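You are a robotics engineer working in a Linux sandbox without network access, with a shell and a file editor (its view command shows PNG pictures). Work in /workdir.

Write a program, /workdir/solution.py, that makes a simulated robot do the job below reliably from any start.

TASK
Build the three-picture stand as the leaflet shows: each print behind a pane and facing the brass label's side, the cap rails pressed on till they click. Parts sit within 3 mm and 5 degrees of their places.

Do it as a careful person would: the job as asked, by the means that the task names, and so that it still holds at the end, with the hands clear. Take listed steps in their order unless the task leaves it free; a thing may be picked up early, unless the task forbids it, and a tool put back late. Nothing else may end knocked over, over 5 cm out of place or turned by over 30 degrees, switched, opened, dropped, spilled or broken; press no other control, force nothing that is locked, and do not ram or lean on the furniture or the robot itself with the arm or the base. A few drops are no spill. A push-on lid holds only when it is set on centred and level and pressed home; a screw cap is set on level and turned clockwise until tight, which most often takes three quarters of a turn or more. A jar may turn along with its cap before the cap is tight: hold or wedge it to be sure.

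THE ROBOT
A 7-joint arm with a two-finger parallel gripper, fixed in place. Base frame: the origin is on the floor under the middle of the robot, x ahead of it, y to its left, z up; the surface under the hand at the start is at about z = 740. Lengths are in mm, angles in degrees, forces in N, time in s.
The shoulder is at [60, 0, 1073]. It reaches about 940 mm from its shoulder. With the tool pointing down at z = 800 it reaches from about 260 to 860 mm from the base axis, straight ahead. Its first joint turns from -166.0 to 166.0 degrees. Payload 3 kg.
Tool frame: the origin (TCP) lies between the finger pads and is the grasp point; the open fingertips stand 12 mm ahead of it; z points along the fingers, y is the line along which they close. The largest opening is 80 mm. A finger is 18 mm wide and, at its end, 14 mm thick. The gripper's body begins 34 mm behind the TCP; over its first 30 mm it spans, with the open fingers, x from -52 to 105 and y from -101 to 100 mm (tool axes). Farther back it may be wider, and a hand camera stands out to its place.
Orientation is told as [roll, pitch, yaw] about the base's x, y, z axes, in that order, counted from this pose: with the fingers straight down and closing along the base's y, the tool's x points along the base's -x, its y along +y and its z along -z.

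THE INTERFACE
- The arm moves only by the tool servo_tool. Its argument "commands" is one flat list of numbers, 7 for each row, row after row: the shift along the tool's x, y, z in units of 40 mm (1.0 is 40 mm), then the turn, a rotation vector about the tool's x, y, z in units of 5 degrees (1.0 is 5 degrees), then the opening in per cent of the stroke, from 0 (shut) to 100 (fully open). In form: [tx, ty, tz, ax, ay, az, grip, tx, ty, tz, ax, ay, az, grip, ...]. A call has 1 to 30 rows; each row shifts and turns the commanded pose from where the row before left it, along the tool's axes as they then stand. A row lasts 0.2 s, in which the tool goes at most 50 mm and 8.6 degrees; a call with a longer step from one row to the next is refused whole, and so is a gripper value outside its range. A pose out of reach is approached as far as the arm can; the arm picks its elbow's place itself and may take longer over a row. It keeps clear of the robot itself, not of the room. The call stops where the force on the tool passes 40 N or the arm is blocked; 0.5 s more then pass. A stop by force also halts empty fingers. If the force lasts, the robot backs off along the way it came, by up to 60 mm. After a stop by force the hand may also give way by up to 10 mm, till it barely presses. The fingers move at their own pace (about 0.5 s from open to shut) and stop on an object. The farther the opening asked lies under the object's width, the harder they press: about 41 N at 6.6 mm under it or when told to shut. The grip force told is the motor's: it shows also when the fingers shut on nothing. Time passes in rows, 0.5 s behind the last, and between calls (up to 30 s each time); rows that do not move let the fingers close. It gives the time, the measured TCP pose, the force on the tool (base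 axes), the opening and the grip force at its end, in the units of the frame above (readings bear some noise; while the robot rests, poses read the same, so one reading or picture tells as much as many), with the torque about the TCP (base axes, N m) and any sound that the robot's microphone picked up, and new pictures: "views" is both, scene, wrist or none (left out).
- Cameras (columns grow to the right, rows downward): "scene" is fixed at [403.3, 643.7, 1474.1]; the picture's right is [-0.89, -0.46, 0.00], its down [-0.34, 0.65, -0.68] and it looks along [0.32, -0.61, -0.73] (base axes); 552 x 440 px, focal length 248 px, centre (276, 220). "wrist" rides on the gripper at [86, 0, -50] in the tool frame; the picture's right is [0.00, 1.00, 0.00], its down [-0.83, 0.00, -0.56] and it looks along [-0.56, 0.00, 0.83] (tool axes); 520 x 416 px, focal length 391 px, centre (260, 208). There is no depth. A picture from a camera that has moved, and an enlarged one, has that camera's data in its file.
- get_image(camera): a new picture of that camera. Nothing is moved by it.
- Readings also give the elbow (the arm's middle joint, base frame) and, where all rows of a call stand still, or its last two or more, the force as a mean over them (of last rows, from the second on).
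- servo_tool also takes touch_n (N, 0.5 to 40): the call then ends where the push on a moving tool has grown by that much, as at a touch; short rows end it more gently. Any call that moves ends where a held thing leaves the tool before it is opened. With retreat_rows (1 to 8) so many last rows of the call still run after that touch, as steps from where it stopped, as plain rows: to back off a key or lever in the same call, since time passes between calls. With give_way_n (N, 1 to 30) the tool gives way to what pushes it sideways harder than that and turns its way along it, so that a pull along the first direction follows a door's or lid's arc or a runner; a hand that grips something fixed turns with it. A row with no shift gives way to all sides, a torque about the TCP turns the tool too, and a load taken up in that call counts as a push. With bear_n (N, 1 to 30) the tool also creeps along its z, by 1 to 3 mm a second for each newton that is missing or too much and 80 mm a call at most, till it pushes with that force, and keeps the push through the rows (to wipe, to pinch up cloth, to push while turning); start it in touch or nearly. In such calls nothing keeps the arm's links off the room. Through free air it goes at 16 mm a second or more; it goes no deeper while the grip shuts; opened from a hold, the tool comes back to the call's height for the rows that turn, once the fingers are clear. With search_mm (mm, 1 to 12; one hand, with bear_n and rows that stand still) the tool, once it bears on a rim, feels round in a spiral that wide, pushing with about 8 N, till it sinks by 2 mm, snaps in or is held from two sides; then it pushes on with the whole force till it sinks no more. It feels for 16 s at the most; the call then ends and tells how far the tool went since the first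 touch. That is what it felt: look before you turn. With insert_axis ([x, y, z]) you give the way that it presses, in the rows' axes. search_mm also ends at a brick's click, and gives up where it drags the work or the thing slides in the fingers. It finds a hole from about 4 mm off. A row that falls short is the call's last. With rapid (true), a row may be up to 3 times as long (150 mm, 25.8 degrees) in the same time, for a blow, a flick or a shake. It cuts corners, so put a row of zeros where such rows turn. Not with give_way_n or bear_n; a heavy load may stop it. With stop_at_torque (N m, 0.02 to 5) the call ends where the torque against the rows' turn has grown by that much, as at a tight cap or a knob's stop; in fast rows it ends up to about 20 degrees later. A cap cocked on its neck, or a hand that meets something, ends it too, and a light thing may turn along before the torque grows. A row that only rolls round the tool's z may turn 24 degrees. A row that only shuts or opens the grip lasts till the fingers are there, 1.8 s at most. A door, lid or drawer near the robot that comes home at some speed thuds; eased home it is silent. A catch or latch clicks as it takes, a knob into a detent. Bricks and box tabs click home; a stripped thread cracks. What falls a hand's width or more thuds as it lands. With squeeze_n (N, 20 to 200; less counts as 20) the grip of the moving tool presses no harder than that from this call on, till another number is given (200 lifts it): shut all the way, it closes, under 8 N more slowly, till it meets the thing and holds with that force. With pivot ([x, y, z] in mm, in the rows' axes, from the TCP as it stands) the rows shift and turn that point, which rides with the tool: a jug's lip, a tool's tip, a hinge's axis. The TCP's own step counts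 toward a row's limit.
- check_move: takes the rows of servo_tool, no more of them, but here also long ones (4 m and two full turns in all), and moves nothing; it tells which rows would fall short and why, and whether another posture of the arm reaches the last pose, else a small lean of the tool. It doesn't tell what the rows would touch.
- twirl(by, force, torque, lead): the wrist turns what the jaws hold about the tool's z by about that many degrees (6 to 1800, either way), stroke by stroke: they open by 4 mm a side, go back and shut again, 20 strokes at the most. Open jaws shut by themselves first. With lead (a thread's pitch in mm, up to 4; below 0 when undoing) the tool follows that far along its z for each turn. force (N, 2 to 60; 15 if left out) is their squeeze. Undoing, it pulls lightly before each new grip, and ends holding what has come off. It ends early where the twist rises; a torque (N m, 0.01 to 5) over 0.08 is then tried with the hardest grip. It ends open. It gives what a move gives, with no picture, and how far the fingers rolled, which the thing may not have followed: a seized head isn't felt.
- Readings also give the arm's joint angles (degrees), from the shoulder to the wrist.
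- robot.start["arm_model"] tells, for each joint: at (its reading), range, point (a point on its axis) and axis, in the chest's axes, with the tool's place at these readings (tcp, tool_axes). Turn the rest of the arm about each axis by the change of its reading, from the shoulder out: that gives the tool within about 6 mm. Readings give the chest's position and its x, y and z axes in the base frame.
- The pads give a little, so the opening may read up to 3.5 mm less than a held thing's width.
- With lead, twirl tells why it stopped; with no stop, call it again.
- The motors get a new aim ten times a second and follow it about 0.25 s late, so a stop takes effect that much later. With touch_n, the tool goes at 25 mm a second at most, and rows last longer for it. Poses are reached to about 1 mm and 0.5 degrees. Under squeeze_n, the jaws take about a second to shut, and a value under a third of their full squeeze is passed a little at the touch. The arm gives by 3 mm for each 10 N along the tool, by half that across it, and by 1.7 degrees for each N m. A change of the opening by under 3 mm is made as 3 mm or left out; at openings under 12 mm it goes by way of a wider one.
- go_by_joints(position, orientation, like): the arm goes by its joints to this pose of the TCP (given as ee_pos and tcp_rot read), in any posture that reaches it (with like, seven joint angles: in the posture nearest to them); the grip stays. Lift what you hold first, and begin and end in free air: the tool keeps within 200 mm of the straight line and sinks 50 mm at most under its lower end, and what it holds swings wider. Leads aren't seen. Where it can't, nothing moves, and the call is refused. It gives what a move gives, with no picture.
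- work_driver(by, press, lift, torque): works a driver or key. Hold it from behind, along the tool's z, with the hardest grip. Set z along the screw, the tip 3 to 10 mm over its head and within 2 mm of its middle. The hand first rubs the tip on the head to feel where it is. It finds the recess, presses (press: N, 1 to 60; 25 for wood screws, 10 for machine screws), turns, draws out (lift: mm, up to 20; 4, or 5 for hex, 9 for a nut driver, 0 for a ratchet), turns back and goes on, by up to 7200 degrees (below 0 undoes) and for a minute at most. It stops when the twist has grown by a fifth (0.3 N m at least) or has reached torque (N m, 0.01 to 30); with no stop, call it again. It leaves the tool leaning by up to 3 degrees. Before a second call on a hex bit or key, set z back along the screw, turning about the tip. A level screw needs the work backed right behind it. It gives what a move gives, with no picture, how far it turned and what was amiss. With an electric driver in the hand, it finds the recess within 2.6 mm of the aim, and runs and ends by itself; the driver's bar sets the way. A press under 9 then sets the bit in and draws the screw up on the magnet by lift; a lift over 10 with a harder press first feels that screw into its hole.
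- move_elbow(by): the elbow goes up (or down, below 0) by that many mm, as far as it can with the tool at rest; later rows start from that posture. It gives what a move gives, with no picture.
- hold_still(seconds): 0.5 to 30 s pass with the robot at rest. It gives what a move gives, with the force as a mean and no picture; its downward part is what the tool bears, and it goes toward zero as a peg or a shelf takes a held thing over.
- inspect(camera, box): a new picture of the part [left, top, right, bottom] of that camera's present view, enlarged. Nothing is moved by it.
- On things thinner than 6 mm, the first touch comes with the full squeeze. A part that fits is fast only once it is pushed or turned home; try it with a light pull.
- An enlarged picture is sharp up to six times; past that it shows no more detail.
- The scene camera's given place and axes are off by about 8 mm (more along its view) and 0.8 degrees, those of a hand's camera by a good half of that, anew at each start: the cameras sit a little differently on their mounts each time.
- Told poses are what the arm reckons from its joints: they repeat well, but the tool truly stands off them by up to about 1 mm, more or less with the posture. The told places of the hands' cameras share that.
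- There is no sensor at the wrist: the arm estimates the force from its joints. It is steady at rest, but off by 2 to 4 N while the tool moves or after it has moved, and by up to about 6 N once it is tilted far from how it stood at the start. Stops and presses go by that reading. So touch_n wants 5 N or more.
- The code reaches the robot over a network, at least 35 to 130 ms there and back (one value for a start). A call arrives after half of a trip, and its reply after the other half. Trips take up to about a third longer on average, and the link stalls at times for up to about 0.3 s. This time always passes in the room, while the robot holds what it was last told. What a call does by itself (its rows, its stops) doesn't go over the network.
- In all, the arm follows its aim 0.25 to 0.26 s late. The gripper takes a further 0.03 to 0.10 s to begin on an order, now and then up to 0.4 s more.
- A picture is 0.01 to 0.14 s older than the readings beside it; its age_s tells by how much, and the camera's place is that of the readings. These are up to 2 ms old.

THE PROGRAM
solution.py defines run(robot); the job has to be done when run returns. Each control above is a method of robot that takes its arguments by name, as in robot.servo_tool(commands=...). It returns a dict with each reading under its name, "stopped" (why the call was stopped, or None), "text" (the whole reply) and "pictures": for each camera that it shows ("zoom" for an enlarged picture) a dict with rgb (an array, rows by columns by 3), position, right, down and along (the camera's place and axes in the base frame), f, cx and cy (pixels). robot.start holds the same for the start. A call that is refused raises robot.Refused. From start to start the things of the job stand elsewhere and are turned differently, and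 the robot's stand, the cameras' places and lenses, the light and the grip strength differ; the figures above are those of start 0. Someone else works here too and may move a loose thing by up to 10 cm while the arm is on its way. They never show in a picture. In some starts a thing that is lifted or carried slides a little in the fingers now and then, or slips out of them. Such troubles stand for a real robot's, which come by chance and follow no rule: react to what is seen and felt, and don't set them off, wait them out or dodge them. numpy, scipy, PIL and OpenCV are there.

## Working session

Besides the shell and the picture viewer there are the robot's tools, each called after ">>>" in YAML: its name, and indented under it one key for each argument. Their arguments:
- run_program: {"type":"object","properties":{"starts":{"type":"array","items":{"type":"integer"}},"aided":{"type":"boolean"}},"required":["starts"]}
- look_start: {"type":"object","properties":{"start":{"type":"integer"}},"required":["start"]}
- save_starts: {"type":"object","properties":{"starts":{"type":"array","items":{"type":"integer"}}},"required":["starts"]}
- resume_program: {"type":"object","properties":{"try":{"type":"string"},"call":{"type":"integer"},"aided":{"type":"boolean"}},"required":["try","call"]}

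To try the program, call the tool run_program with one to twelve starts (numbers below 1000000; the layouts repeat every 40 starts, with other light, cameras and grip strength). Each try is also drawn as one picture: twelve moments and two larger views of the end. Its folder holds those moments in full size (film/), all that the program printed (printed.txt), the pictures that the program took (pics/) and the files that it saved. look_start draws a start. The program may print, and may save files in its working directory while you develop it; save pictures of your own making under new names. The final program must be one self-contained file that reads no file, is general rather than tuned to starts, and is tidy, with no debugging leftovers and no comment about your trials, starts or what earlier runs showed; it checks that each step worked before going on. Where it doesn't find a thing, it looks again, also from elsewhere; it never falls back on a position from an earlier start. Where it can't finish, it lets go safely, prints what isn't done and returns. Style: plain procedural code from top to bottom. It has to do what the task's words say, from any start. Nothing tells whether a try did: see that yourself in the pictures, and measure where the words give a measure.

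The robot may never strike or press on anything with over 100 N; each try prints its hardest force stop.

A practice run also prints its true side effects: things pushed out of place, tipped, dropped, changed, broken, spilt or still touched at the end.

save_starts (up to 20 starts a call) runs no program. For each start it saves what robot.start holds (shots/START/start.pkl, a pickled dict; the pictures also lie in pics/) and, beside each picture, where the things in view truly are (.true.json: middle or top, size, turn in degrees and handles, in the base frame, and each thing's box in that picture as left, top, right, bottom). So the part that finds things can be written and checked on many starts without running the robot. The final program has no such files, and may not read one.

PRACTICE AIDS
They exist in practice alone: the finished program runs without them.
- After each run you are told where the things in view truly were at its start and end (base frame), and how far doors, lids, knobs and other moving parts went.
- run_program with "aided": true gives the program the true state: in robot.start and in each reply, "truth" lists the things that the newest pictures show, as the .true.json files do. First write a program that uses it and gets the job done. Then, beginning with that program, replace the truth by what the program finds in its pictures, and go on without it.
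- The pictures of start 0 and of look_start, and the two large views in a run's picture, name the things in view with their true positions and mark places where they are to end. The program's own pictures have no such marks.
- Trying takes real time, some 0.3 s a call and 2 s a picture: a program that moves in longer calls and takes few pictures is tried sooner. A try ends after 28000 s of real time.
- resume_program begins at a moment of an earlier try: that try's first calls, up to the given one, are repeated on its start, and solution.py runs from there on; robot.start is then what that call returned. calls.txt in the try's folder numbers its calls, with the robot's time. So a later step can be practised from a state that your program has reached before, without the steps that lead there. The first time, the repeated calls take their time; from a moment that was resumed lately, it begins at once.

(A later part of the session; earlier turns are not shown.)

```bash
cd /workdir && ls && ls src dev && cat src/a_base.py
```

```text
dev
lay.py
lay2.py
pics
runs
shots
solution.py
src
start0
dev:
base.py
board.py
core.py
e1.py
e2.py
e3.py
e4.py
e5.py
mont.py
off.py
planview.py
show.py
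truth.py
vis.py

src:
a_base.py
b_find.py
"""Build the three-picture stand: frames, prints, panes, cap rails, pillars.

Places are given in the board's frame, whose origin is on the felt under the middle of the
plinth: u runs along the plinth, v away from the label's side, z up. Poses are 4 x 4 matrices.
"""
from types import SimpleNamespace

import cv2
import numpy as np
from scipy import ndimage
from scipy.optimize import least_squares
from scipy.spatial.transform import Rotation

inv = np.linalg.inv
state = SimpleNamespace()

# The job board and its parts, in mm.
FELT_Z = 749
SLOTS = (-102, 0, 102)
PRINT_COLOURS = ('red', 'blue', 'yellow')       # slot by slot, as the leaflet shows them
HOLES = (-170, 170)
ROWS = (-165, -55, 55)                          # v of the holders, nearest first
FRAME_U, PRINT_U, PANE_U, PILLAR_U = 265, -265, -375, 375
PILLAR_ROWS = (-75, 25)
PLINTH_TOP, SOCKET_FLOOR = 30, 16
GROOVE_V, GROOVE_FLOOR = 2.2, 33
POST_TOP, TENON_TOP, CAP_TOP = 126, 134, 141
LABEL_EDGES = np.array([[[-43, -35.3, 31], [43, -35.3, 31]], [[-43, -18.7, 31], [43, -18.7, 31]],
                        [[-45.3, -34, 31], [-45.3, -20, 31]], [[45.3, -34, 31], [45.3, -20, 31]]])
# Shapes as boxes (middle, size), from the middle of the part's underside.
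SHEET = [((0, 0, 50), (74, 2, 100))]
FRAME = [((-39.5, 0, 55), (13, 18, 110)), ((39.5, 0, 55), (13, 18, 110))]
CAP = [((0, 0, 7.5), (92, 18, 15))]

# The robot.
FINGERTIP = 12
TRAVEL_Z = 175
LONGEST_STRETCH = 708


class Unfinished(Exception):
    """A step can't be done."""


# ---------------------------------------------------------------- poses

def pose(x=0.0, y=0.0, z=0.0, rx=0.0, ry=0.0, rz=0.0):
    T = np.eye(4)
    T[:3, :3] = Rotation.from_euler('xyz', [rx, ry, rz], degrees=True).as_matrix()
    T[:3, 3] = x, y, z
    return T


def at(T, points):
    return np.asarray(points, float) @ T[:3, :3].T + T[:3, 3]


def yaw_of(T):
    return np.degrees(np.arctan2(T[1, 0], T[0, 0]))


def turn_between(A, B):
    return Rotation.from_matrix(A[:3, :3].T @ B[:3, :3]).as_rotvec(degrees=True)


def hand(u, v, z, turn=0.0, lean=0.0):
    """Tool pointing down. Unturned, it closes along v with its camera toward +u; lean tips it to look ahead."""
    return pose(u, v, z, 0, lean, turn) @ pose(rx=180)


def viewing(u, v, z, distance, turn=0.0, lean=0.0):
    """Tool pose that puts a point in the middle of the wrist picture."""
    return hand(u, v, z, turn, lean) @ pose(0.56 * distance - 86, 0, 50 - 0.83 * distance)


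def tool():
    return inv(state.board) @ pose(*state.reply['ee_pos'], *state.reply['tcp_rot']) @ pose(ry=180)


def stretch(T):
    """Distance from the shoulder to the wrist that a tool pose needs."""
    shoulder = at(inv(state.board @ T), [60, 0, 1073])
    return np.hypot(shoulder[2] + 207, np.hypot(shoulder[0], shoulder[1]) - 88)


# ---------------------------------------------------------------- moving

def send(rows, **options):
    for i in range(0, len(rows), 30):
        commands = [float(x) for row in rows[i:i + 30] for x in (*row, state.grip)]
        state.reply = state.robot.servo_tool(commands=commands, views='none', **options)
        state.clicked |= any(sound in state.reply['text'] for sound in ('snap', 'click'))
        if state.reply['stopped']:
            return False
    return True


def rest():
    send([np.zeros(6)] * 2)


def go(*goals, step=40.0, **options):
    """Move through the poses in straight lines; tell whether the last one was reached."""
    way = [inv(state.board) @ state.aim, *goals]
    rows = []
    for A, B in zip(way, way[1:]):
        shift, turn = at(inv(A), B[:3, 3]), turn_between(A, B)
        n = int(max(1, np.ceil(np.linalg.norm(shift) / step), np.ceil(np.linalg.norm(turn) / 8)))
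        rows += [np.r_[Rotation.from_rotvec(-turn * i / n, degrees=True).apply(shift) / 40, turn / 5] / n
                 for i in range(n)]
    arrived = send(rows, **options)
    aim = way[-1]
    if not arrived and 'as much as was asked' in state.reply['stopped']:
        line = way[-1][:3, 3] - way[-2][:3, 3]
        aim = pose(*line * ((tool() - aim)[:3, 3] @ line) / (line @ line)) @ aim
    elif not arrived:
        aim = tool()
    state.aim = state.board @ aim
    return arrived


def settle(goal):
    """Take out what is left of the servo's error."""
    for _ in range(4):
        miss = (tool() - goal)[:3, 3]
        if abs(turn_between(tool(), goal)).max() > 0.45:
            state.aim = state.board @ tool()
        elif abs(miss[:2]).max() > 0.55 or abs(miss[2]) > 1.2:
            state.aim = state.board @ pose(*0.7 * miss) @ goal
        else:
            break
        go(goal)


def feel_down(goal, force=7):
    """Go down to a pose or to a touch; give the height that is left above it."""
    go(goal, step=4, touch_n=force)
    return tool()[2, 3] - goal[2, 3]


def travel(goal, height=TRAVEL_Z):
    """Rise to a height that clears everything, cross over and come down to the pose."""
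    here = inv(state.board) @ state.aim
    way = [pose(z=max(0, height - T[2, 3])) @ T for T in (here, goal)]
    if stretch(way[0]) > LONGEST_STRETCH - 10 and here[2, 3] < height - 40:
        inward = inv(state.board)[:2, 3] - here[:2, 3]
        way[:1] = pose(z=40) @ here, pose(*25 * inward / np.linalg.norm(inward)) @ way[0]
    return go(*way, goal)


def grip(opening):
    state.grip = opening / 0.8
    rest()
    return state.reply['gripper_width']


def holding():
    return state.grip == 0 and state.reply['gripper_width'] > 0.6


# ---------------------------------------------------------------- pictures

def look(around=None):
    """A wrist picture with the camera's pose; enlarged to the points `around` if they are given."""
    rest()
    camera = tool() @ state.mount
    if around is None:
        return dict(state.robot.get_image(camera='wrist')['pictures']['wrist'], pose=camera)
    whole = dict(state.robot.start['pictures']['wrist'], pose=camera)
    full = np.array(whole['rgb'].shape[1::-1])
    seen = pixels(whole, around).reshape(-1, 2)
    low, high = seen.min(0) - 25, seen.max(0) + 25
    size = full * np.clip(((high - low) / full).max(), 1 / 6, 1)
    low = np.clip((low + high - size) / 2, 0, full - size)
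    box = [int(round(x)) for x in (*low, *(low + size))]
    return dict(state.robot.inspect(camera='wrist', box=box)['pictures']['zoom'], pose=camera)


def pixels(pic, points):
    p = at(inv(pic['pose']), points)
    return p[..., :2] / np.maximum(p[..., 2:], 1e-3) * pic['f'] + [pic['cx'] - 0.5, pic['cy'] - 0.5]


def rays(pic, spots):
    q = (np.asarray(spots, float) - [pic['cx'] - 0.5, pic['cy'] - 0.5]) / pic['f']
    return np.concatenate([q, np.ones_like(q[..., :1])], -1) @ pic['pose'][:3, :3].T


def logs(pic):
    return np.log(np.asarray(pic['rgb'], np.float32) + 8)


def sample(image, spots):
    spots = np.asarray(spots, np.float32)
    return cv2.remap(image, spots[..., 0], spots[..., 1], cv2.INTER_LINEAR,
                     borderMode=cv2.BORDER_CONSTANT, borderValue=[np.nan] * 4)


def plan(pic, image, T, xs, ys):
    """The image as it lies on the x-y plane of the pose T."""
    x, y = np.meshgrid(xs, ys)
    return sample(image, pixels(pic, at(T, np.stack([x, y, 0 * x], -1))))


def peak(scores):
    return np.unravel_index(np.argmax(scores), scores.shape)


def edges_seen(pic, T, boxes, outline=False):
    """The edges of the boxes at pose T that the camera sees, or only those on their outline."""
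    eye = at(inv(T), pic['pose'][:3, 3])
    edges = []
    for middle, size in boxes:
        half = np.diag(size) / 2
        for i, j, k in ((0, 1, 2), (1, 2, 0), (2, 0, 1)):
            for a, b in ((-1, -1), (-1, 1), (1, -1), (1, 1)):
                faces = int(a * (eye - middle)[i] > half[i, i]) + int(b * (eye - middle)[j] > half[j, j])
                if size[k] > 5 and (faces == 1 or faces == 2 and not outline):
                    edges.append([middle + a * half[i] + b * half[j] + c * half[k] for c in (-0.9, 0.9)])
    return np.array(edges)


def match_edges(pic, T, edges, reach, above=-1.0):
    """Shift and turn a part by up to reach = (x, y, yaw) till its edges lie on edges of the picture.

    Gives its pose and how well the edges show, from 0 to 1. Points under the height `above` are hidden.
    """
    along = np.linspace(0, 1, 14)[:, None, None]
    points = (edges[:, 0] + along * (edges[:, 1] - edges[:, 0])).reshape(-1, 3)
    run = np.tile(np.diff(pixels(pic, at(T, edges)), axis=1)[:, 0], (len(along), 1))
    shown = at(T, points)[:, 2] > above
    points, run = points[shown], run[shown] / np.linalg.norm(run[shown], axis=1, keepdims=True)
    per_mm = pic['f'] / np.linalg.norm(T[:3, 3] - pic['pose'][:3, 3])
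    image, reach = logs(pic), np.array(reach, float)
    for step in (1.5, 0.5, 0.15):
        blur = max(1.0, 0.6 * step * per_mm)
        gx, gy = (ndimage.gaussian_filter(image, (blur, blur, 0), order=o) * 2.5 * blur
                  for o in ((0, 1, 0), (1, 0, 0)))
        xs, ys, yaws = (step * np.arange(-n, n + 1) for n in np.round(reach / step))
        shifts = np.array([(x, y, 0) for x in xs for y in ys])
        best = []
        for yaw in yaws:
            spots = pixels(pic, at(T, at(pose(rz=yaw), points) + shifts[:, None]))
            x, y = sample(gx, spots), sample(gy, spots)
            across = np.linalg.norm(x * run[:, 1:] - y * run[:, :1], axis=2)
            contrast = np.nan_to_num(across - np.linalg.norm(x * run[:, :1] + y * run[:, 1:], axis=2))
            scores = (contrast / (abs(contrast) + 0.3)).mean(1)
            best.append((scores.max(), yaw, *shifts[scores.argmax()]))
        score, yaw, x, y, _ = max(best)
        T, reach = T @ pose(x, y, rz=yaw), np.minimum(reach, 1.2 * step)
    return T, score
```

```bash
cd /workdir && cat src/b_find.py
```

```text
# ---------------------------------------------------------------- the board and the plinth

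def find_board():
    """Rough pose of the board in the base frame, from its blue felt in the scene picture."""
    pic = state.robot.get_image(camera='scene')['pictures']['scene']
    pic['pose'] = pose(*pic['position'])
    pic['pose'][:3, :3] = Rotation.from_matrix(np.array([pic['right'], pic['down'], pic['along']]).T).as_matrix()
    colour = logs(pic)
    blue = np.clip(colour[..., 2] - colour[..., 0], -0.4, 0.15)
    grid = np.arange(-1300, 1300, 5.0)

    def best_at(yaw):
        view = np.nan_to_num(plan(pic, blue, pose(z=FELT_Z, rz=yaw), grid, grid), nan=-0.15)
        long, short = cv2.blur(view, (165, 5)), cv2.blur(view, (5, 59))
        sides = [np.roll(long, 28 * k, 0) - np.roll(long, 34 * k, 0) for k in (-1, 1)]
        sides += [np.roll(short, 81 * k, 1) - np.roll(short, 87 * k, 1) for k in (-1, 1)]
        scores = (np.mean(sides, 0) + np.min(sides, 0)) / 2 + 0.3 * np.minimum(cv2.blur(view, (165, 59)), 0)
        i, j = peak(scores)
        return scores[i, j], yaw, grid[j], grid[i]

    rough = max(best_at(yaw) for yaw in range(0, 180, 3))[1]
    _, yaw, x, y = max(best_at(yaw) for yaw in rough + np.arange(-2, 2.1, 0.5))
    return pose(rz=yaw) @ pose(x, y, FELT_Z, rz=0 if y > 0 else 180) @ pose(y=55)


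def brassy(pic):
    colour = logs(pic)
    return colour[..., 1] - 0.7 * colour[..., 2]


def find_label(pic, reach):
    """The plinth's pose by its brass label, and how much the label stands out."""
    image = brassy(pic)
    us, vs = np.arange(-52.0 - reach, 53 + reach), np.arange(-15.0 - reach, 16 + reach)
    best = []
    for yaw in range(-4, 5):
        view = plan(pic, image, pose(0, -27, 31, rz=yaw), us, vs)
        view = np.nan_to_num(view, nan=np.median(image))
        label, both = (cv2.boxFilter(view, -1, size, normalize=False) for size in ((89, 15), (101, 27)))
        scores = (label / (89 * 15) - (both - label) / (101 * 27 - 89 * 15))[15:-15, 52:-52]
        i, j = peak(scores)
        best.append((scores[i, j], yaw, us[52 + j], vs[15 + i]))
    score, yaw, u, v = max(best)
    return pose(0, -27, rz=yaw) @ pose(u, v + 27), score


def trace_edge(image, a, b, bright, reach):
    """Two pixels on the straight edge near the line a-b whose bright side faces the pixel `bright`."""
    normal = np.array([a[1] - b[1], b[0] - a[0]]) / np.linalg.norm(b - a)
    normal *= np.sign((bright - a) @ normal)
    along = np.linspace(0, 1, int(np.clip(np.linalg.norm(b - a), 6, 60)))
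    across = np.arange(-reach - 3, reach + 3.01, 0.25)
    strip = sample(image, a + along[:, None, None] * (b - a) + across[:, None] * normal)
    inside = np.isfinite(strip).all(1)
    if inside.sum() < 5:
        return None
    along = along[inside]
    rise = 4 * ndimage.gaussian_filter1d(strip[inside], 3.0, axis=1, order=1, mode='nearest')
    w = np.linspace(-0.5, 0.5, len(along))
    rows, columns = np.arange(len(along))[:, None], np.arange(12, len(across) - 12)
    tilts = np.arange(-reach, reach + 0.01, 0.5)

    def slanted(middles, tilt):
        return np.clip(np.rint(middles + 4 * tilt * w[:, None]).astype(int), 0, len(across) - 1)

    scores = np.array([rise[rows, slanted(columns, tilt)].mean(0) for tilt in tilts])
    i, j = peak(scores)
    if scores[i, j] < 0.05:
        return None
    near = slanted(columns[j] + np.arange(-6, 7), tilts[i])
    crest = np.maximum(rise[rows, near] - 0.5 * rise[rows, near].max(1, keepdims=True), 0) + 1e-9
    offsets = (crest * across[near]).sum(1) / crest.sum(1)
    weights = strength = np.minimum(crest.max(1), np.median(crest.max(1)))
    for _ in range(4):
        line = np.polyfit(w, offsets, 1, w=weights)
        weights = strength / (1 + ((offsets - np.polyval(line, w)) / 0.4) ** 2)
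    ends = np.array([[-0.35], [0.35]])
    return a + np.interp(ends, w, along) * (b - a) + np.polyval(line, ends) * normal


def find_hole(pic, T):
    """The pixel in the middle of the pillar hole near the pose T."""
    grid = np.arange(-12, 12.01, 0.25)
    view = plan(pic, logs(pic).mean(2), T, grid, grid)
    if not np.isfinite(view).all():
        return None
    radius = np.hypot(*np.meshgrid(grid[20:-20], grid[20:-20]))
    rim, bore = (radius > 5) & (radius < 6.5), (radius > 2.5) & (radius < 4)
    scores = cv2.filter2D(view, -1, np.float32(rim / rim.sum() - bore / bore.sum()))[28:-28, 28:-28]
    if scores.max() < 0.4:
        return None
    i, j = ndimage.center_of_mass(np.maximum(scores - 0.9 * scores.max(), 0))
    return pixels(pic, at(T, [j / 4 - 5, i / 4 - 5, 0]))


def plinth_marks(pic, T, reach):
    """The label's edges and the pillar holes, each with the pixels where the picture shows it."""
    image, middle = brassy(pic), pixels(pic, at(T, [0, -27, 31]))
    edges = [(edge, trace_edge(image, *pixels(pic, at(T, edge)), middle, reach)) for edge in LABEL_EDGES]
    holes = [([u, 0, PLINTH_TOP], find_hole(pic, T @ pose(u, 0, PLINTH_TOP))) for u in HOLES]
    return [[(mark, seen) for mark, seen in marks if seen is not None] for marks in (edges, holes)]


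def mark_misses(pic, T, marks):
    """By how many mm the marks of a plinth at the pose T miss their pixels."""
    eye, misses = pic['pose'][:3, 3], [np.zeros(0)]
    for edge, seen in marks[0]:
        a, b = at(T, edge) - eye
        normal = np.cross(a, b) / np.linalg.norm(np.cross(a, b))
        misses.append(rays(pic, seen) @ normal * ((a + b) / 2 @ pic['pose'][:3, 2]))
    for hole, seen in marks[1]:
        ray, offset = rays(pic, seen), at(T, hole) - eye
        misses.append((ray * offset[2] / ray[2] - offset)[:2])
    return np.concatenate(misses)


def measure_plinth():
    """Find the plinth; views from several sides give both its pose and the wrist camera's true mount."""
    for u, distance in ((0, 380), (0, 300), (-80, 400), (80, 400)):
        travel(viewing(u, 0, 31, distance, -90))
        T, score = find_label(look(), 60)
        if score < 0.15:
            state.board = find_board()
            continue
        state.board = state.board @ T
        pics = []
        for view in ((0, 0, 31, 380, -90), (0, -15, 31, 230, -150), (0, -15, 31, 230, -90, -15),
                     (0, -15, 31, 230, 35), (90, -10, 31, 230), (0, -15, 31, 300), (-90, -10, 31, 230),
                     (0, -15, 31, 230, 0, -25)):
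            travel(viewing(*view), 150)
            pics.append(look())
        marks = [plinth_marks(pic, find_label(pic, 25)[0], 4) for pic in pics]

        def fitted(x):
            return [dict(pic, pose=pic['pose'] @ pose(*x[:6])) for pic in pics], pose(*x[6:9], rz=x[9])

        def misses(x):
            moved, plinth = fitted(x)
            return np.concatenate([x[:3] / 30, x[3:6] / 3] + [mark_misses(p, plinth, m) for p, m in zip(moved, marks)])

        fit = least_squares(misses, np.zeros(10), loss='soft_l1', f_scale=0.3)
        moved, plinth = fitted(fit.x)
        marks = [plinth_marks(pic, plinth, 2.5) for pic in moved]
        fit = least_squares(misses, fit.x, loss='soft_l1', f_scale=0.3)
        if len(fit.fun) > 50 and np.percentile(abs(fit.fun), 80) < 0.6:
            state.mount = state.mount @ pose(*fit.x[:6])
            state.board = state.board @ fitted(fit.x)[1]
            return
    raise Unfinished('the plinth was not found')


# ---------------------------------------------------------------- finding the parts

def off_felt(pic):
    """From 0 where the picture shows the board's felt to 1 where it shows something else."""
    colour = ndimage.gaussian_filter(logs(pic), (0.7, 0.7, 0))
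    tones = np.dstack([colour[..., 2] - colour[..., 0], colour[..., 1]])
    board = plan(pic, tones, np.eye(4), np.arange(-420, 420, 3.0), np.arange(-210, 100, 3.0)).reshape(-1, 2)
    board = board[np.isfinite(board[:, 0])]
    blue, light = np.median(board[board[:, 0] >= np.median(board[:, 0])], 0)
    return np.clip(np.maximum((blue - tones[..., 0] - 0.3) / 0.2, (tones[..., 1] - light - 0.9) / 0.3), 0, 1)


def spot_caps(pic):
    """Rough poses of the cap rails that lie on the felt in the picture, the plainest first."""
    image, grid = np.float32(off_felt(pic)), np.arange(-440, 440, 2.0)
    x, y = np.meshgrid(grid, grid)
    found = []
    for yaw in range(0, 180, 5):
        T = pose(z=10, rz=yaw)
        view = plan(pic, image, T, grid, grid)
        solid, bare = np.nan_to_num(view, nan=0), 1 - np.nan_to_num(view, nan=1)
        thirds = [np.roll(cv2.blur(solid, (15, 7)), 14 * k, 1) for k in (-1, 0, 1)]
        sides = [np.roll(cv2.blur(bare, (43, 3)), 11 * k, 0) for k in (-1, 1)]
        ends = [np.roll(cv2.blur(bare, (3, 7)), 29 * k, 1) for k in (-1, 1)]
        scores = np.min(thirds, 0) * (np.sum(sides, 0) + 0.5 * np.sum(ends, 0)) / 3
        u, v, _ = np.moveaxis(at(T, np.stack([x, y, 0 * x], -1)), -1, 0)
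        scores *= (abs(u) < 400) & (v > -215) & (v < 105) & ((abs(u) > 190) | (abs(v) > 48))
        tops = (scores > 0.55) & (scores == ndimage.maximum_filter(scores, 15))
        found += [(score, yaw, *place) for score, *place in zip(scores[tops], u[tops], v[tops])]
    caps = []
    for _, yaw, u, v in sorted(found, reverse=True):
        if all(np.hypot(u - T[0, 3], v - T[1, 3]) > 30 for T in caps):
            caps.append(pose(u, v, rz=(yaw + 135) % 180 - 135))
    return caps
```

```bash
cd /workdir && cat dev/core.py | head -150; echo ......; cat dev/e3.py
```

```text
import pickle
from types import SimpleNamespace
import cv2
import numpy as np
from scipy import ndimage as ndi
from scipy.optimize import least_squares
from scipy.spatial.transform import Rotation
np.set_printoptions(suppress=True, linewidth=200, precision=2)
inv = np.linalg.inv
st = SimpleNamespace()
def log(*a): print(f"[{st.reply['t']:.0f}]", *a, file=st.logf, flush=True)
def dump(tag, pic, **kw):
    st.nd += 1
    pickle.dump(dict(pic=pic, mount=st.mount, board=st.board, tool=tool(), truth=st.truth, width=st.reply['gripper_width'], **kw), open(f'd{st.nd:03d}_{tag}.pkl', 'wb'))
def pose(x=0.0, y=0.0, z=0.0, rx=0.0, ry=0.0, rz=0.0):
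    T = np.eye(4)
    T[:3, :3] = Rotation.from_euler('xyz', [rx, ry, rz], degrees=True).as_matrix()
    T[:3, 3] = x, y, z
    return T
def numbers(T): return np.r_[T[:3, 3], Rotation.from_matrix(T[:3, :3]).as_euler('xyz', degrees=True)]
def at(T, P): return np.asarray(P, float) @ T[:3, :3].T + T[:3, 3]
DOWN = pose(rx=180)
def hand(u, v, z, turn=0.0, lean=0.0): return pose(u, v, z, 0, lean, turn) @ DOWN
def tool():
    return inv(st.board) @ pose(*st.reply['ee_pos'], *st.reply['tcp_rot']) @ pose(ry=180)
def begin(robot):
    st.robot, st.reply, st.grip = robot, robot.start, 100.0
    st.board, st.mount = np.eye(4), np.eye(4); st.logf = open('log.txt', 'w'); st.nd = 0; st.aim = tool(); st.sounds = []
def send(rows, **kw):
    for i in range(0, len(rows), 30):
        st.reply = st.robot.servo_tool(commands=[float(x) for r in rows[i:i+30] for x in r], views='none', **kw)
        extra = [l for l in st.reply['text'].split('\n') if not l.startswith(('t:','ee_pos','tcp_rot','wrist_force','moment','gripper_w','finger_f','joint','elbow','chest','mean force'))]
        if extra: log('   !!', extra)
        if st.reply['stopped']: break
    return st.reply['stopped']
def rows_between(A, B, step=40.0, turn=8.0):
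    D = inv(A) @ B
    rv = Rotation.from_matrix(D[:3, :3]).as_rotvec(degrees=True)
    n = int(max(1, np.ceil(np.linalg.norm(D[:3, 3])/step), np.ceil(np.linalg.norm(rv)/turn)))
    return [[*Rotation.from_rotvec(-rv*i/n, degrees=True).apply(D[:3, 3])/n/40, *rv/n/5, st.grip] for i in range(n)]
def go(*goals, step=40.0, turn=8.0, **kw):
    way = [inv(st.board) @ st.aim, *goals]
    stopped = send([r for A, B in zip(way, way[1:]) for r in rows_between(A, B, step, turn)], **kw)
    aim = way[-1]
    if stopped and 'touch_n' in kw:
        d = way[-1][:3, 3] - way[-2][:3, 3]
        aim = pose(*d*((tool()[:3, 3] - aim[:3, 3]) @ d)/(d @ d)) @ aim
    elif stopped: aim = tool()
    st.aim = st.board @ aim
    return stopped
def grip(mm, **kw):
    st.grip = float(np.clip(mm/0.8, 0, 100))
    send([[0]*6 + [st.grip]]*2, **kw)
    return st.reply['gripper_width']
def camera(pic):
    M = np.array([pic['right'], pic['down'], pic['along']]).T
    T = np.eye(4); T[:3, :3] = Rotation.from_matrix(M).as_matrix(); T[:3, 3] = pic['position']
    return T
MOUNT = pose(86, 0, -50, -34.15, 0, 90)
def rest(): send([[0]*6 + [st.grip]]*2)
def look(points=None, margin=6):
    rest(); C = tool() @ MOUNT @ st.mount
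    if points is None: r = st.robot.get_image(camera='wrist'); pic = r['pictures']['wrist']
    else:
        full = st.robot.start['pictures']['wrist']
        q = pix(dict(full, C=C), points); h, w = full['rgb'].shape[:2]
        lo, hi = q.min(0) - margin, q.max(0) + margin
        size = np.array([w, h])*np.clip(((hi-lo)/[w, h]).max(), 1/6, 1)
        lo = np.clip((lo+hi-size)/2, 0, [w, h]-size)
        r = st.robot.inspect(camera='wrist', box=[int(round(x)) for x in (*lo, *(lo+size))]); pic = r['pictures']['zoom']
    st.truth = r.get('truth')
    return dict(pic, C=C, tool=tool())
def pix(pic, P):
    d = at(inv(pic['C']), P)
    return d[..., :2]/np.maximum(d[..., 2:], 1e-3)*pic['f'] + [pic['cx']-0.5, pic['cy']-0.5]
def ray(pic, q):
    q = (np.asarray(q, float) - [pic['cx']-0.5, pic['cy']-0.5])/pic['f']
    return np.concatenate([q, np.ones(q.shape[:-1]+(1,))], -1) @ pic['C'][:3, :3].T
def on_level(pic, q, z):
    d = ray(pic, q); c = pic['C'][:3, 3]
    return c + d*((z - c[2])/d[..., 2:])
def logs(pic): return np.log(np.asarray(pic['rgb'], np.float32) + 8.0)
def sample(img, q):
    q = np.asarray(q, np.float32)
    return cv2.remap(img, q[..., 0], q[..., 1], cv2.INTER_LINEAR, borderMode=cv2.BORDER_CONSTANT, borderValue=[np.nan]*4)
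def plan(pic, F, T, us, vs):
    U, V = np.meshgrid(us, vs)
    return sample(F, pix(pic, at(T, np.stack([U, V, 0*U], -1))))
def peak(S): return np.unravel_index(np.argmax(S), S.shape)
def trace(F, a, b, toward, reach):
    d = b - a; length = np.linalg.norm(d); n = np.array([-d[1], d[0]])/length
    if (toward - a) @ n < 0: n = -n
    t = np.linspace(0, 1, int(np.clip(length, 6, 60)))
    s = np.arange(-reach-3, reach+3.01, 0.25)
    strip = sample(F, a + t[:, None, None]*d + s[None, :, None]*n)
    ok = np.isfinite(strip).all(1)
    if ok.sum() < 5: return None, 0.0
    t = t[ok]; G = ndi.gaussian_filter1d(strip[ok], 3.0, axis=1, order=1, mode='nearest')*4
    w = (t - t[0])/(t[-1] - t[0]) - 0.5
    tilts = np.arange(-reach, reach+.01, 0.5); rows = np.arange(len(t))[:, None]; cols = np.arange(12, len(s)-12)
    S = np.array([G[rows, np.clip(np.rint(cols + 4*k*w[:, None]).astype(int), 0, len(s)-1)].mean(0) for k in tilts])
    i, j = peak(S)
    idx = np.clip(np.rint(cols[j] + 4*tilts[i]*w)[:, None].astype(int) + np.arange(-6, 7), 0, len(s)-1)
    g = G[rows, idx]; g = np.maximum(g - 0.5*g.max(1, keepdims=True), 0) + 1e-9
    off = (g*s[idx]).sum(1)/g.sum(1); k = wt = np.minimum(g.max(1), np.median(g.max(1)))
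    for _ in range(4):
        c = np.polyfit(w, off, 1, w=k); k = wt/(1 + ((off - np.polyval(c, w))/0.4)**2)
    tt = t[0] + (t[-1]-t[0])*np.array([0.15, 0.85])
    return a + tt[:, None]*d + np.polyval(c, [-0.35, 0.35])[:, None]*n, float(S[i, j])
def line_miss(pic, A, B, q):
    c = pic['C'][:3, 3]; n = np.cross(A - c, B - c)
    return ray(pic, q) @ n/np.linalg.norm(n)*(((A + B)/2 - c) @ pic['C'][:3, 2])
def find_board(pic):
    pic['C'] = camera(pic)
    L = logs(pic); blue = np.clip(L[..., 2] - L[..., 0], -0.4, 0.15)
    g = np.arange(-1300, 1300, 5.0)
    def score(yaw):
        im = np.nan_to_num(plan(pic, blue, pose(z=749, rz=yaw), g, g), nan=-0.15)
        long, short = cv2.blur(im, (165, 5)), cv2.blur(im, (5, 59))
        sides = [np.roll(long, 28*k, 0) - np.roll(long, 34*k, 0) for k in (-1, 1)]
        sides += [np.roll(short, 81*k, 1) - np.roll(short, 87*k, 1) for k in (-1, 1)]
        S = (np.mean(sides, 0) + np.min(sides, 0))/2 + 0.3*np.minimum(cv2.blur(im, (165, 59)), 0)
        i, j = peak(S)
        return float(S[i, j]), yaw, g[j], g[i]
    _, yaw, _, _ = max(score(y) for y in range(0, 180, 3))
    s, yaw, u, v = max(score(y) for y in yaw + np.arange(-2, 2.1, 0.5))
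    return pose(rz=yaw) @ pose(u, v, 749, rz=0 if v > 0 else 180) @ pose(y=55), s
def brassy(pic):
    L = logs(pic); return L[..., 1] - 0.7*L[..., 2]
def find_label(pic, reach):
    F = brassy(pic); us = np.arange(-52.0-reach, 53+reach); vs = np.arange(-15.0-reach, 16+reach); best = []
    for yaw in range(-4, 5):
        T = pose(0, -27, 31, rz=yaw); im = plan(pic, F, T, us, vs); im = np.nan_to_num(im, nan=np.nanmedian(im))
        a, b = cv2.blur(im, (89, 15))*89*15, cv2.blur(im, (101, 27))*101*27
        S = (a/(89*15) - (b - a)/(101*27 - 89*15))[15:-15, 52:-52]
        i, j = peak(S); best.append((float(S[i, j]), yaw, us[52+j], vs[15+i]))
    s, yaw, u, v = max(best)
    return pose(0, -27, 0, rz=yaw) @ pose(u, v+27), s
LABEL = np.array([[[-43, -35.3, 31], [43, -35.3, 31]], [[-43, -18.7, 31], [43, -18.7, 31]],
                  [[-45.3, -34, 31], [-45.3, -20, 31]], [[45.3, -34, 31], [45.3, -20, 31]]])
def find_hole(pic, T):
    g = np.arange(-12, 12.01, 0.25); im = plan(pic, logs(pic).mean(2), T, g, g)
    if not np.isfinite(im).all(): return None
    r = np.hypot(*np.meshgrid(g[20:-20], g[20:-20])); out, mid = (r > 5) & (r < 6.5), (r > 2.5) & (r < 4)
    S = cv2.filter2D(im, -1, np.float32(out/out.sum() - mid/mid.sum()))[28:-28, 28:-28]
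    if S.max() < 0.4: return None
    i, j = ndi.center_of_mass(np.maximum(S - 0.9*S.max(), 0))
    return pix(pic, at(T, [j/4 - 5, i/4 - 5, 0]))
def plinth_marks(pic, T, reach):
    F = brassy(pic); lines, holes = [], []
......
def shot(tag, P=None):
    p = look(None if P is None else np.array(P, float)); dump(tag, p); return p
def things(name):
    T = st.truth['things'] if isinstance(st.truth, dict) else st.truth
    return [(at(inv(st.board), t['centre']), (t['yaw'] - numbers(st.board)[5] + 90) % 180 - 90, t.get('tilt')) for t in T if name in t['name'] and 'centre' in t]
def tell(name, near):
    T = things(name)
    if T: log('   truth', name, *min(T, key=lambda t: np.linalg.norm(t[0] - near)))
def up(z): go(hand(*tool()[:2, 3], max(z, tool()[2, 3])))
def stretch(T):
    d = at(inv(st.board @ T), [60, 0, 1073]) + [0, 0, 207]
    return np.hypot(d[2], np.hypot(d[0], d[1]) - 88)
def frames():
    for k, (v, u) in enumerate(((-165, -102), (-55, 0), (55, 102))):
        st.grip = 50; up(190)
        G = hand(305, v, 150); go(hand(305, v, 190), G); shot('frame_pre')
        G = hand(305, v, 100); go(G, step=25); settle(G)
        grip(0); state('gripped')
        go(hand(305, v, 125), step=10); go(hand(305, v, 250)); state('lifted')
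        G = hand(u+40, 0, 136); go(hand(u+40, 0, 250), G); settle(G); state('hover')
        shot('frame_hover'); tell('frame', [u, 0, 95]); shot('frame_hoverz', [[u+46, -14, 30], [u+46, 14, 70]])
        go(hand(u+40, 0, 105), step=3, touch_n=7); state('down')
        if tool()[2, 3] > 118: raise RuntimeError('frame')
        grip(40); go(hand(u+40, 0, 170)); shot('frame_done'); tell('frame', [u, 0, 75])
def sheets():
    for name, v, u, dv in (('print', -55, -102, 2.2), ('print', -165, 0, 2.2), ('print', 55, 102, 2.2), ('pane', -165, -102, -2.2), ('pane', -55, 0, -2.2), ('pane', 55, 102, -2.2)):
        u0 = -265 if name == 'print' else -375
        st.grip = 35; up(190)
        if v == 55 and stretch(hand(u0, v, 130)) > 705:
            lean = next((a for a in range(10, 56, 5) if stretch(hand(u0+27, v, 92, 0, a)) < 708), 55); log('lean', lean, stretch(hand(u0+27, v, 92, 0, lean)))
            G = hand(u0+27, v, 92, 0, lean)
            go(hand(u0+40, -55, 200), hand(u0+45, v, 170, 0, lean), G @ pose(z=-35)); shot(name+'_leanpre')
            go(G, step=20); settle(G); state('at')
            grip(0); state('gripped'); go(pose(z=25) @ G, step=10); go(pose(0, -10, 70) @ G); state('lifted')
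            G = hand(u0+27, -165, 92, 0, lean); go(pose(z=70) @ G, pose(z=26) @ G); settle(pose(z=26) @ G); shot(name+'_leanhover')
            go(pose(z=-4) @ G, step=4, touch_n=6); state('parked')
            shot(name+'_parked'); tell(name, [u0, -165, 50])
            if tool()[2, 3] > 102: raise RuntimeError('park')
            grip(28); go(G @ pose(z=-35), hand(u0, -165, 190)); v = -165
        G = hand(u0, v, 135); go(hand(u0+20, v, 190), G); shot(name+'_pre'); tell(name, [u0, v, 50])
        u0 = min(things(name), key=lambda t: np.linalg.norm(t[0] - [u0, v, 50]))[0][0] if abs(min(things(name), key=lambda t: np.linalg.norm(t[0] - [u0, v, 50]))[0][0] - u0) > 2 else u0
        G = hand(u0, v, 99); go(G, step=25); settle(G)
        grip(0); state('gripped')
        go(hand(u0, v, 125), step=10); go(hand(u0, v, 140), hand(-250, min(v, 0), 255)); state('lifted')
        G = hand(u, dv, 129+99); go(hand(u, dv, 255), G); settle(G); state('hover')
        shot(name+'_hover'); tell(name, [u, 0, 180]); shot(name+'_hoverz', [[u+46, -12, 120], [u+33, 12, 140]])
        for du, e in ((0, 0), (0, 0.7), (0, -0.7), (1, 0), (-1, 0)):
            if du or e: G = hand(u+du, dv+e, 228); go(G); settle(G)
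            go(hand(u+du, dv+e, 215), step=2, touch_n=6); state('entered')
            if tool()[2, 3] < 218: break
        else: raise RuntimeError('sheet')
        go(hand(u, dv, 147 if name == 'pane' else 126), step=5, touch_n=7); state('down')
        if tool()[2, 3] > 150: raise RuntimeError('sheet stuck')
        grip(20); go(hand(u, 0, 190)); shot(name+'_done'); tell(name, [u, 0, 83]); shot(name+'_donez', [[u+46, -12, 120], [u+33, 12, 135]])
def caps():
    for u in (-102, 0, 102):
        st.grip = 55; up(200); go(viewing(u*1.2, -145, 15, 330)); shot('cap_find')
        C = [c for c in things('cap') if c[0][2] < 30]; log('caps', C)
        c, yaw, _ = min(C, key=lambda c: c[0][0]); yaw = (yaw + 135) % 180 - 135
        go(hand(c[0], c[1], 200, yaw), hand(c[0], c[1], 130, yaw)); shot('cap_pre'); tell('cap', c)
        c, yaw, _ = min(things('cap'), key=lambda t: np.linalg.norm(t[0] - c)); yaw = (yaw + 135) % 180 - 135
        G = hand(c[0], c[1], 45, yaw); go(hand(c[0], c[1], 130, yaw), G); settle(G); shot('cap_near')
        G = hand(c[0], c[1], 15, yaw); go(G, step=15); settle(G); grip(0); state('gripped')
        go(hand(c[0], c[1], 200, yaw)); shot('cap_held')
        G = hand(u, 0, 154); go(hand(u, 0, 200), G); settle(G); state('hover'); shot('cap_hover'); tell('cap', [u, 0, 146])
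        go(hand(u, 0, 135), step=2, touch_n=6); state('touch'); shot('cap_touch')
        go(hand(u, 0, 130), step=1, touch_n=25); state('pressed'); shot('cap_pressed'); tell('cap', [u, 0, 133])
        grip(40); go(hand(u, 0, 200)); shot('cap_done'); tell('cap', [u, 0, 133])
def pillars():
    for v, u in ((-75, -170), (25, 170)):
        st.grip = 50; up(200)
        G = hand(375, v, 160); go(hand(375, v, 200), G); shot('pillar_pre')
        G = hand(375, v, 109); go(G, step=25); settle(G); grip(0); state('gripped')
        go(hand(375, v, 130), step=10); go(hand(375, v, 280)); shot('pillar_held')
        G = hand(u, 0, 109+34); go(hand(u, 0, 280), G); settle(G); state('hover'); shot('pillar_hover'); tell('pillar', [u, 0, 95]); shot('pillar_hoverz', [[u, -14, 30], [u, 14, 70]])
        go(hand(u, 0, 118), step=2, touch_n=7); state('down')
        if tool()[2, 3] > 128:
            send([[0]*6 + [0]]*3, bear_n=10, search_mm=4); state('searched')
        grip(40); go(hand(u, 0, 200)); shot('pillar_done'); tell('pillar', [u, 0, 76])
def run(robot):
    begin(robot); calibrate()
    try: frames(); sheets(); pickle.dump((st.board, st.mount, st.aim), open('state.pkl', 'wb')); log('CAPS'); caps(); pillars()
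    except RuntimeError as e: print('failed', e)
```

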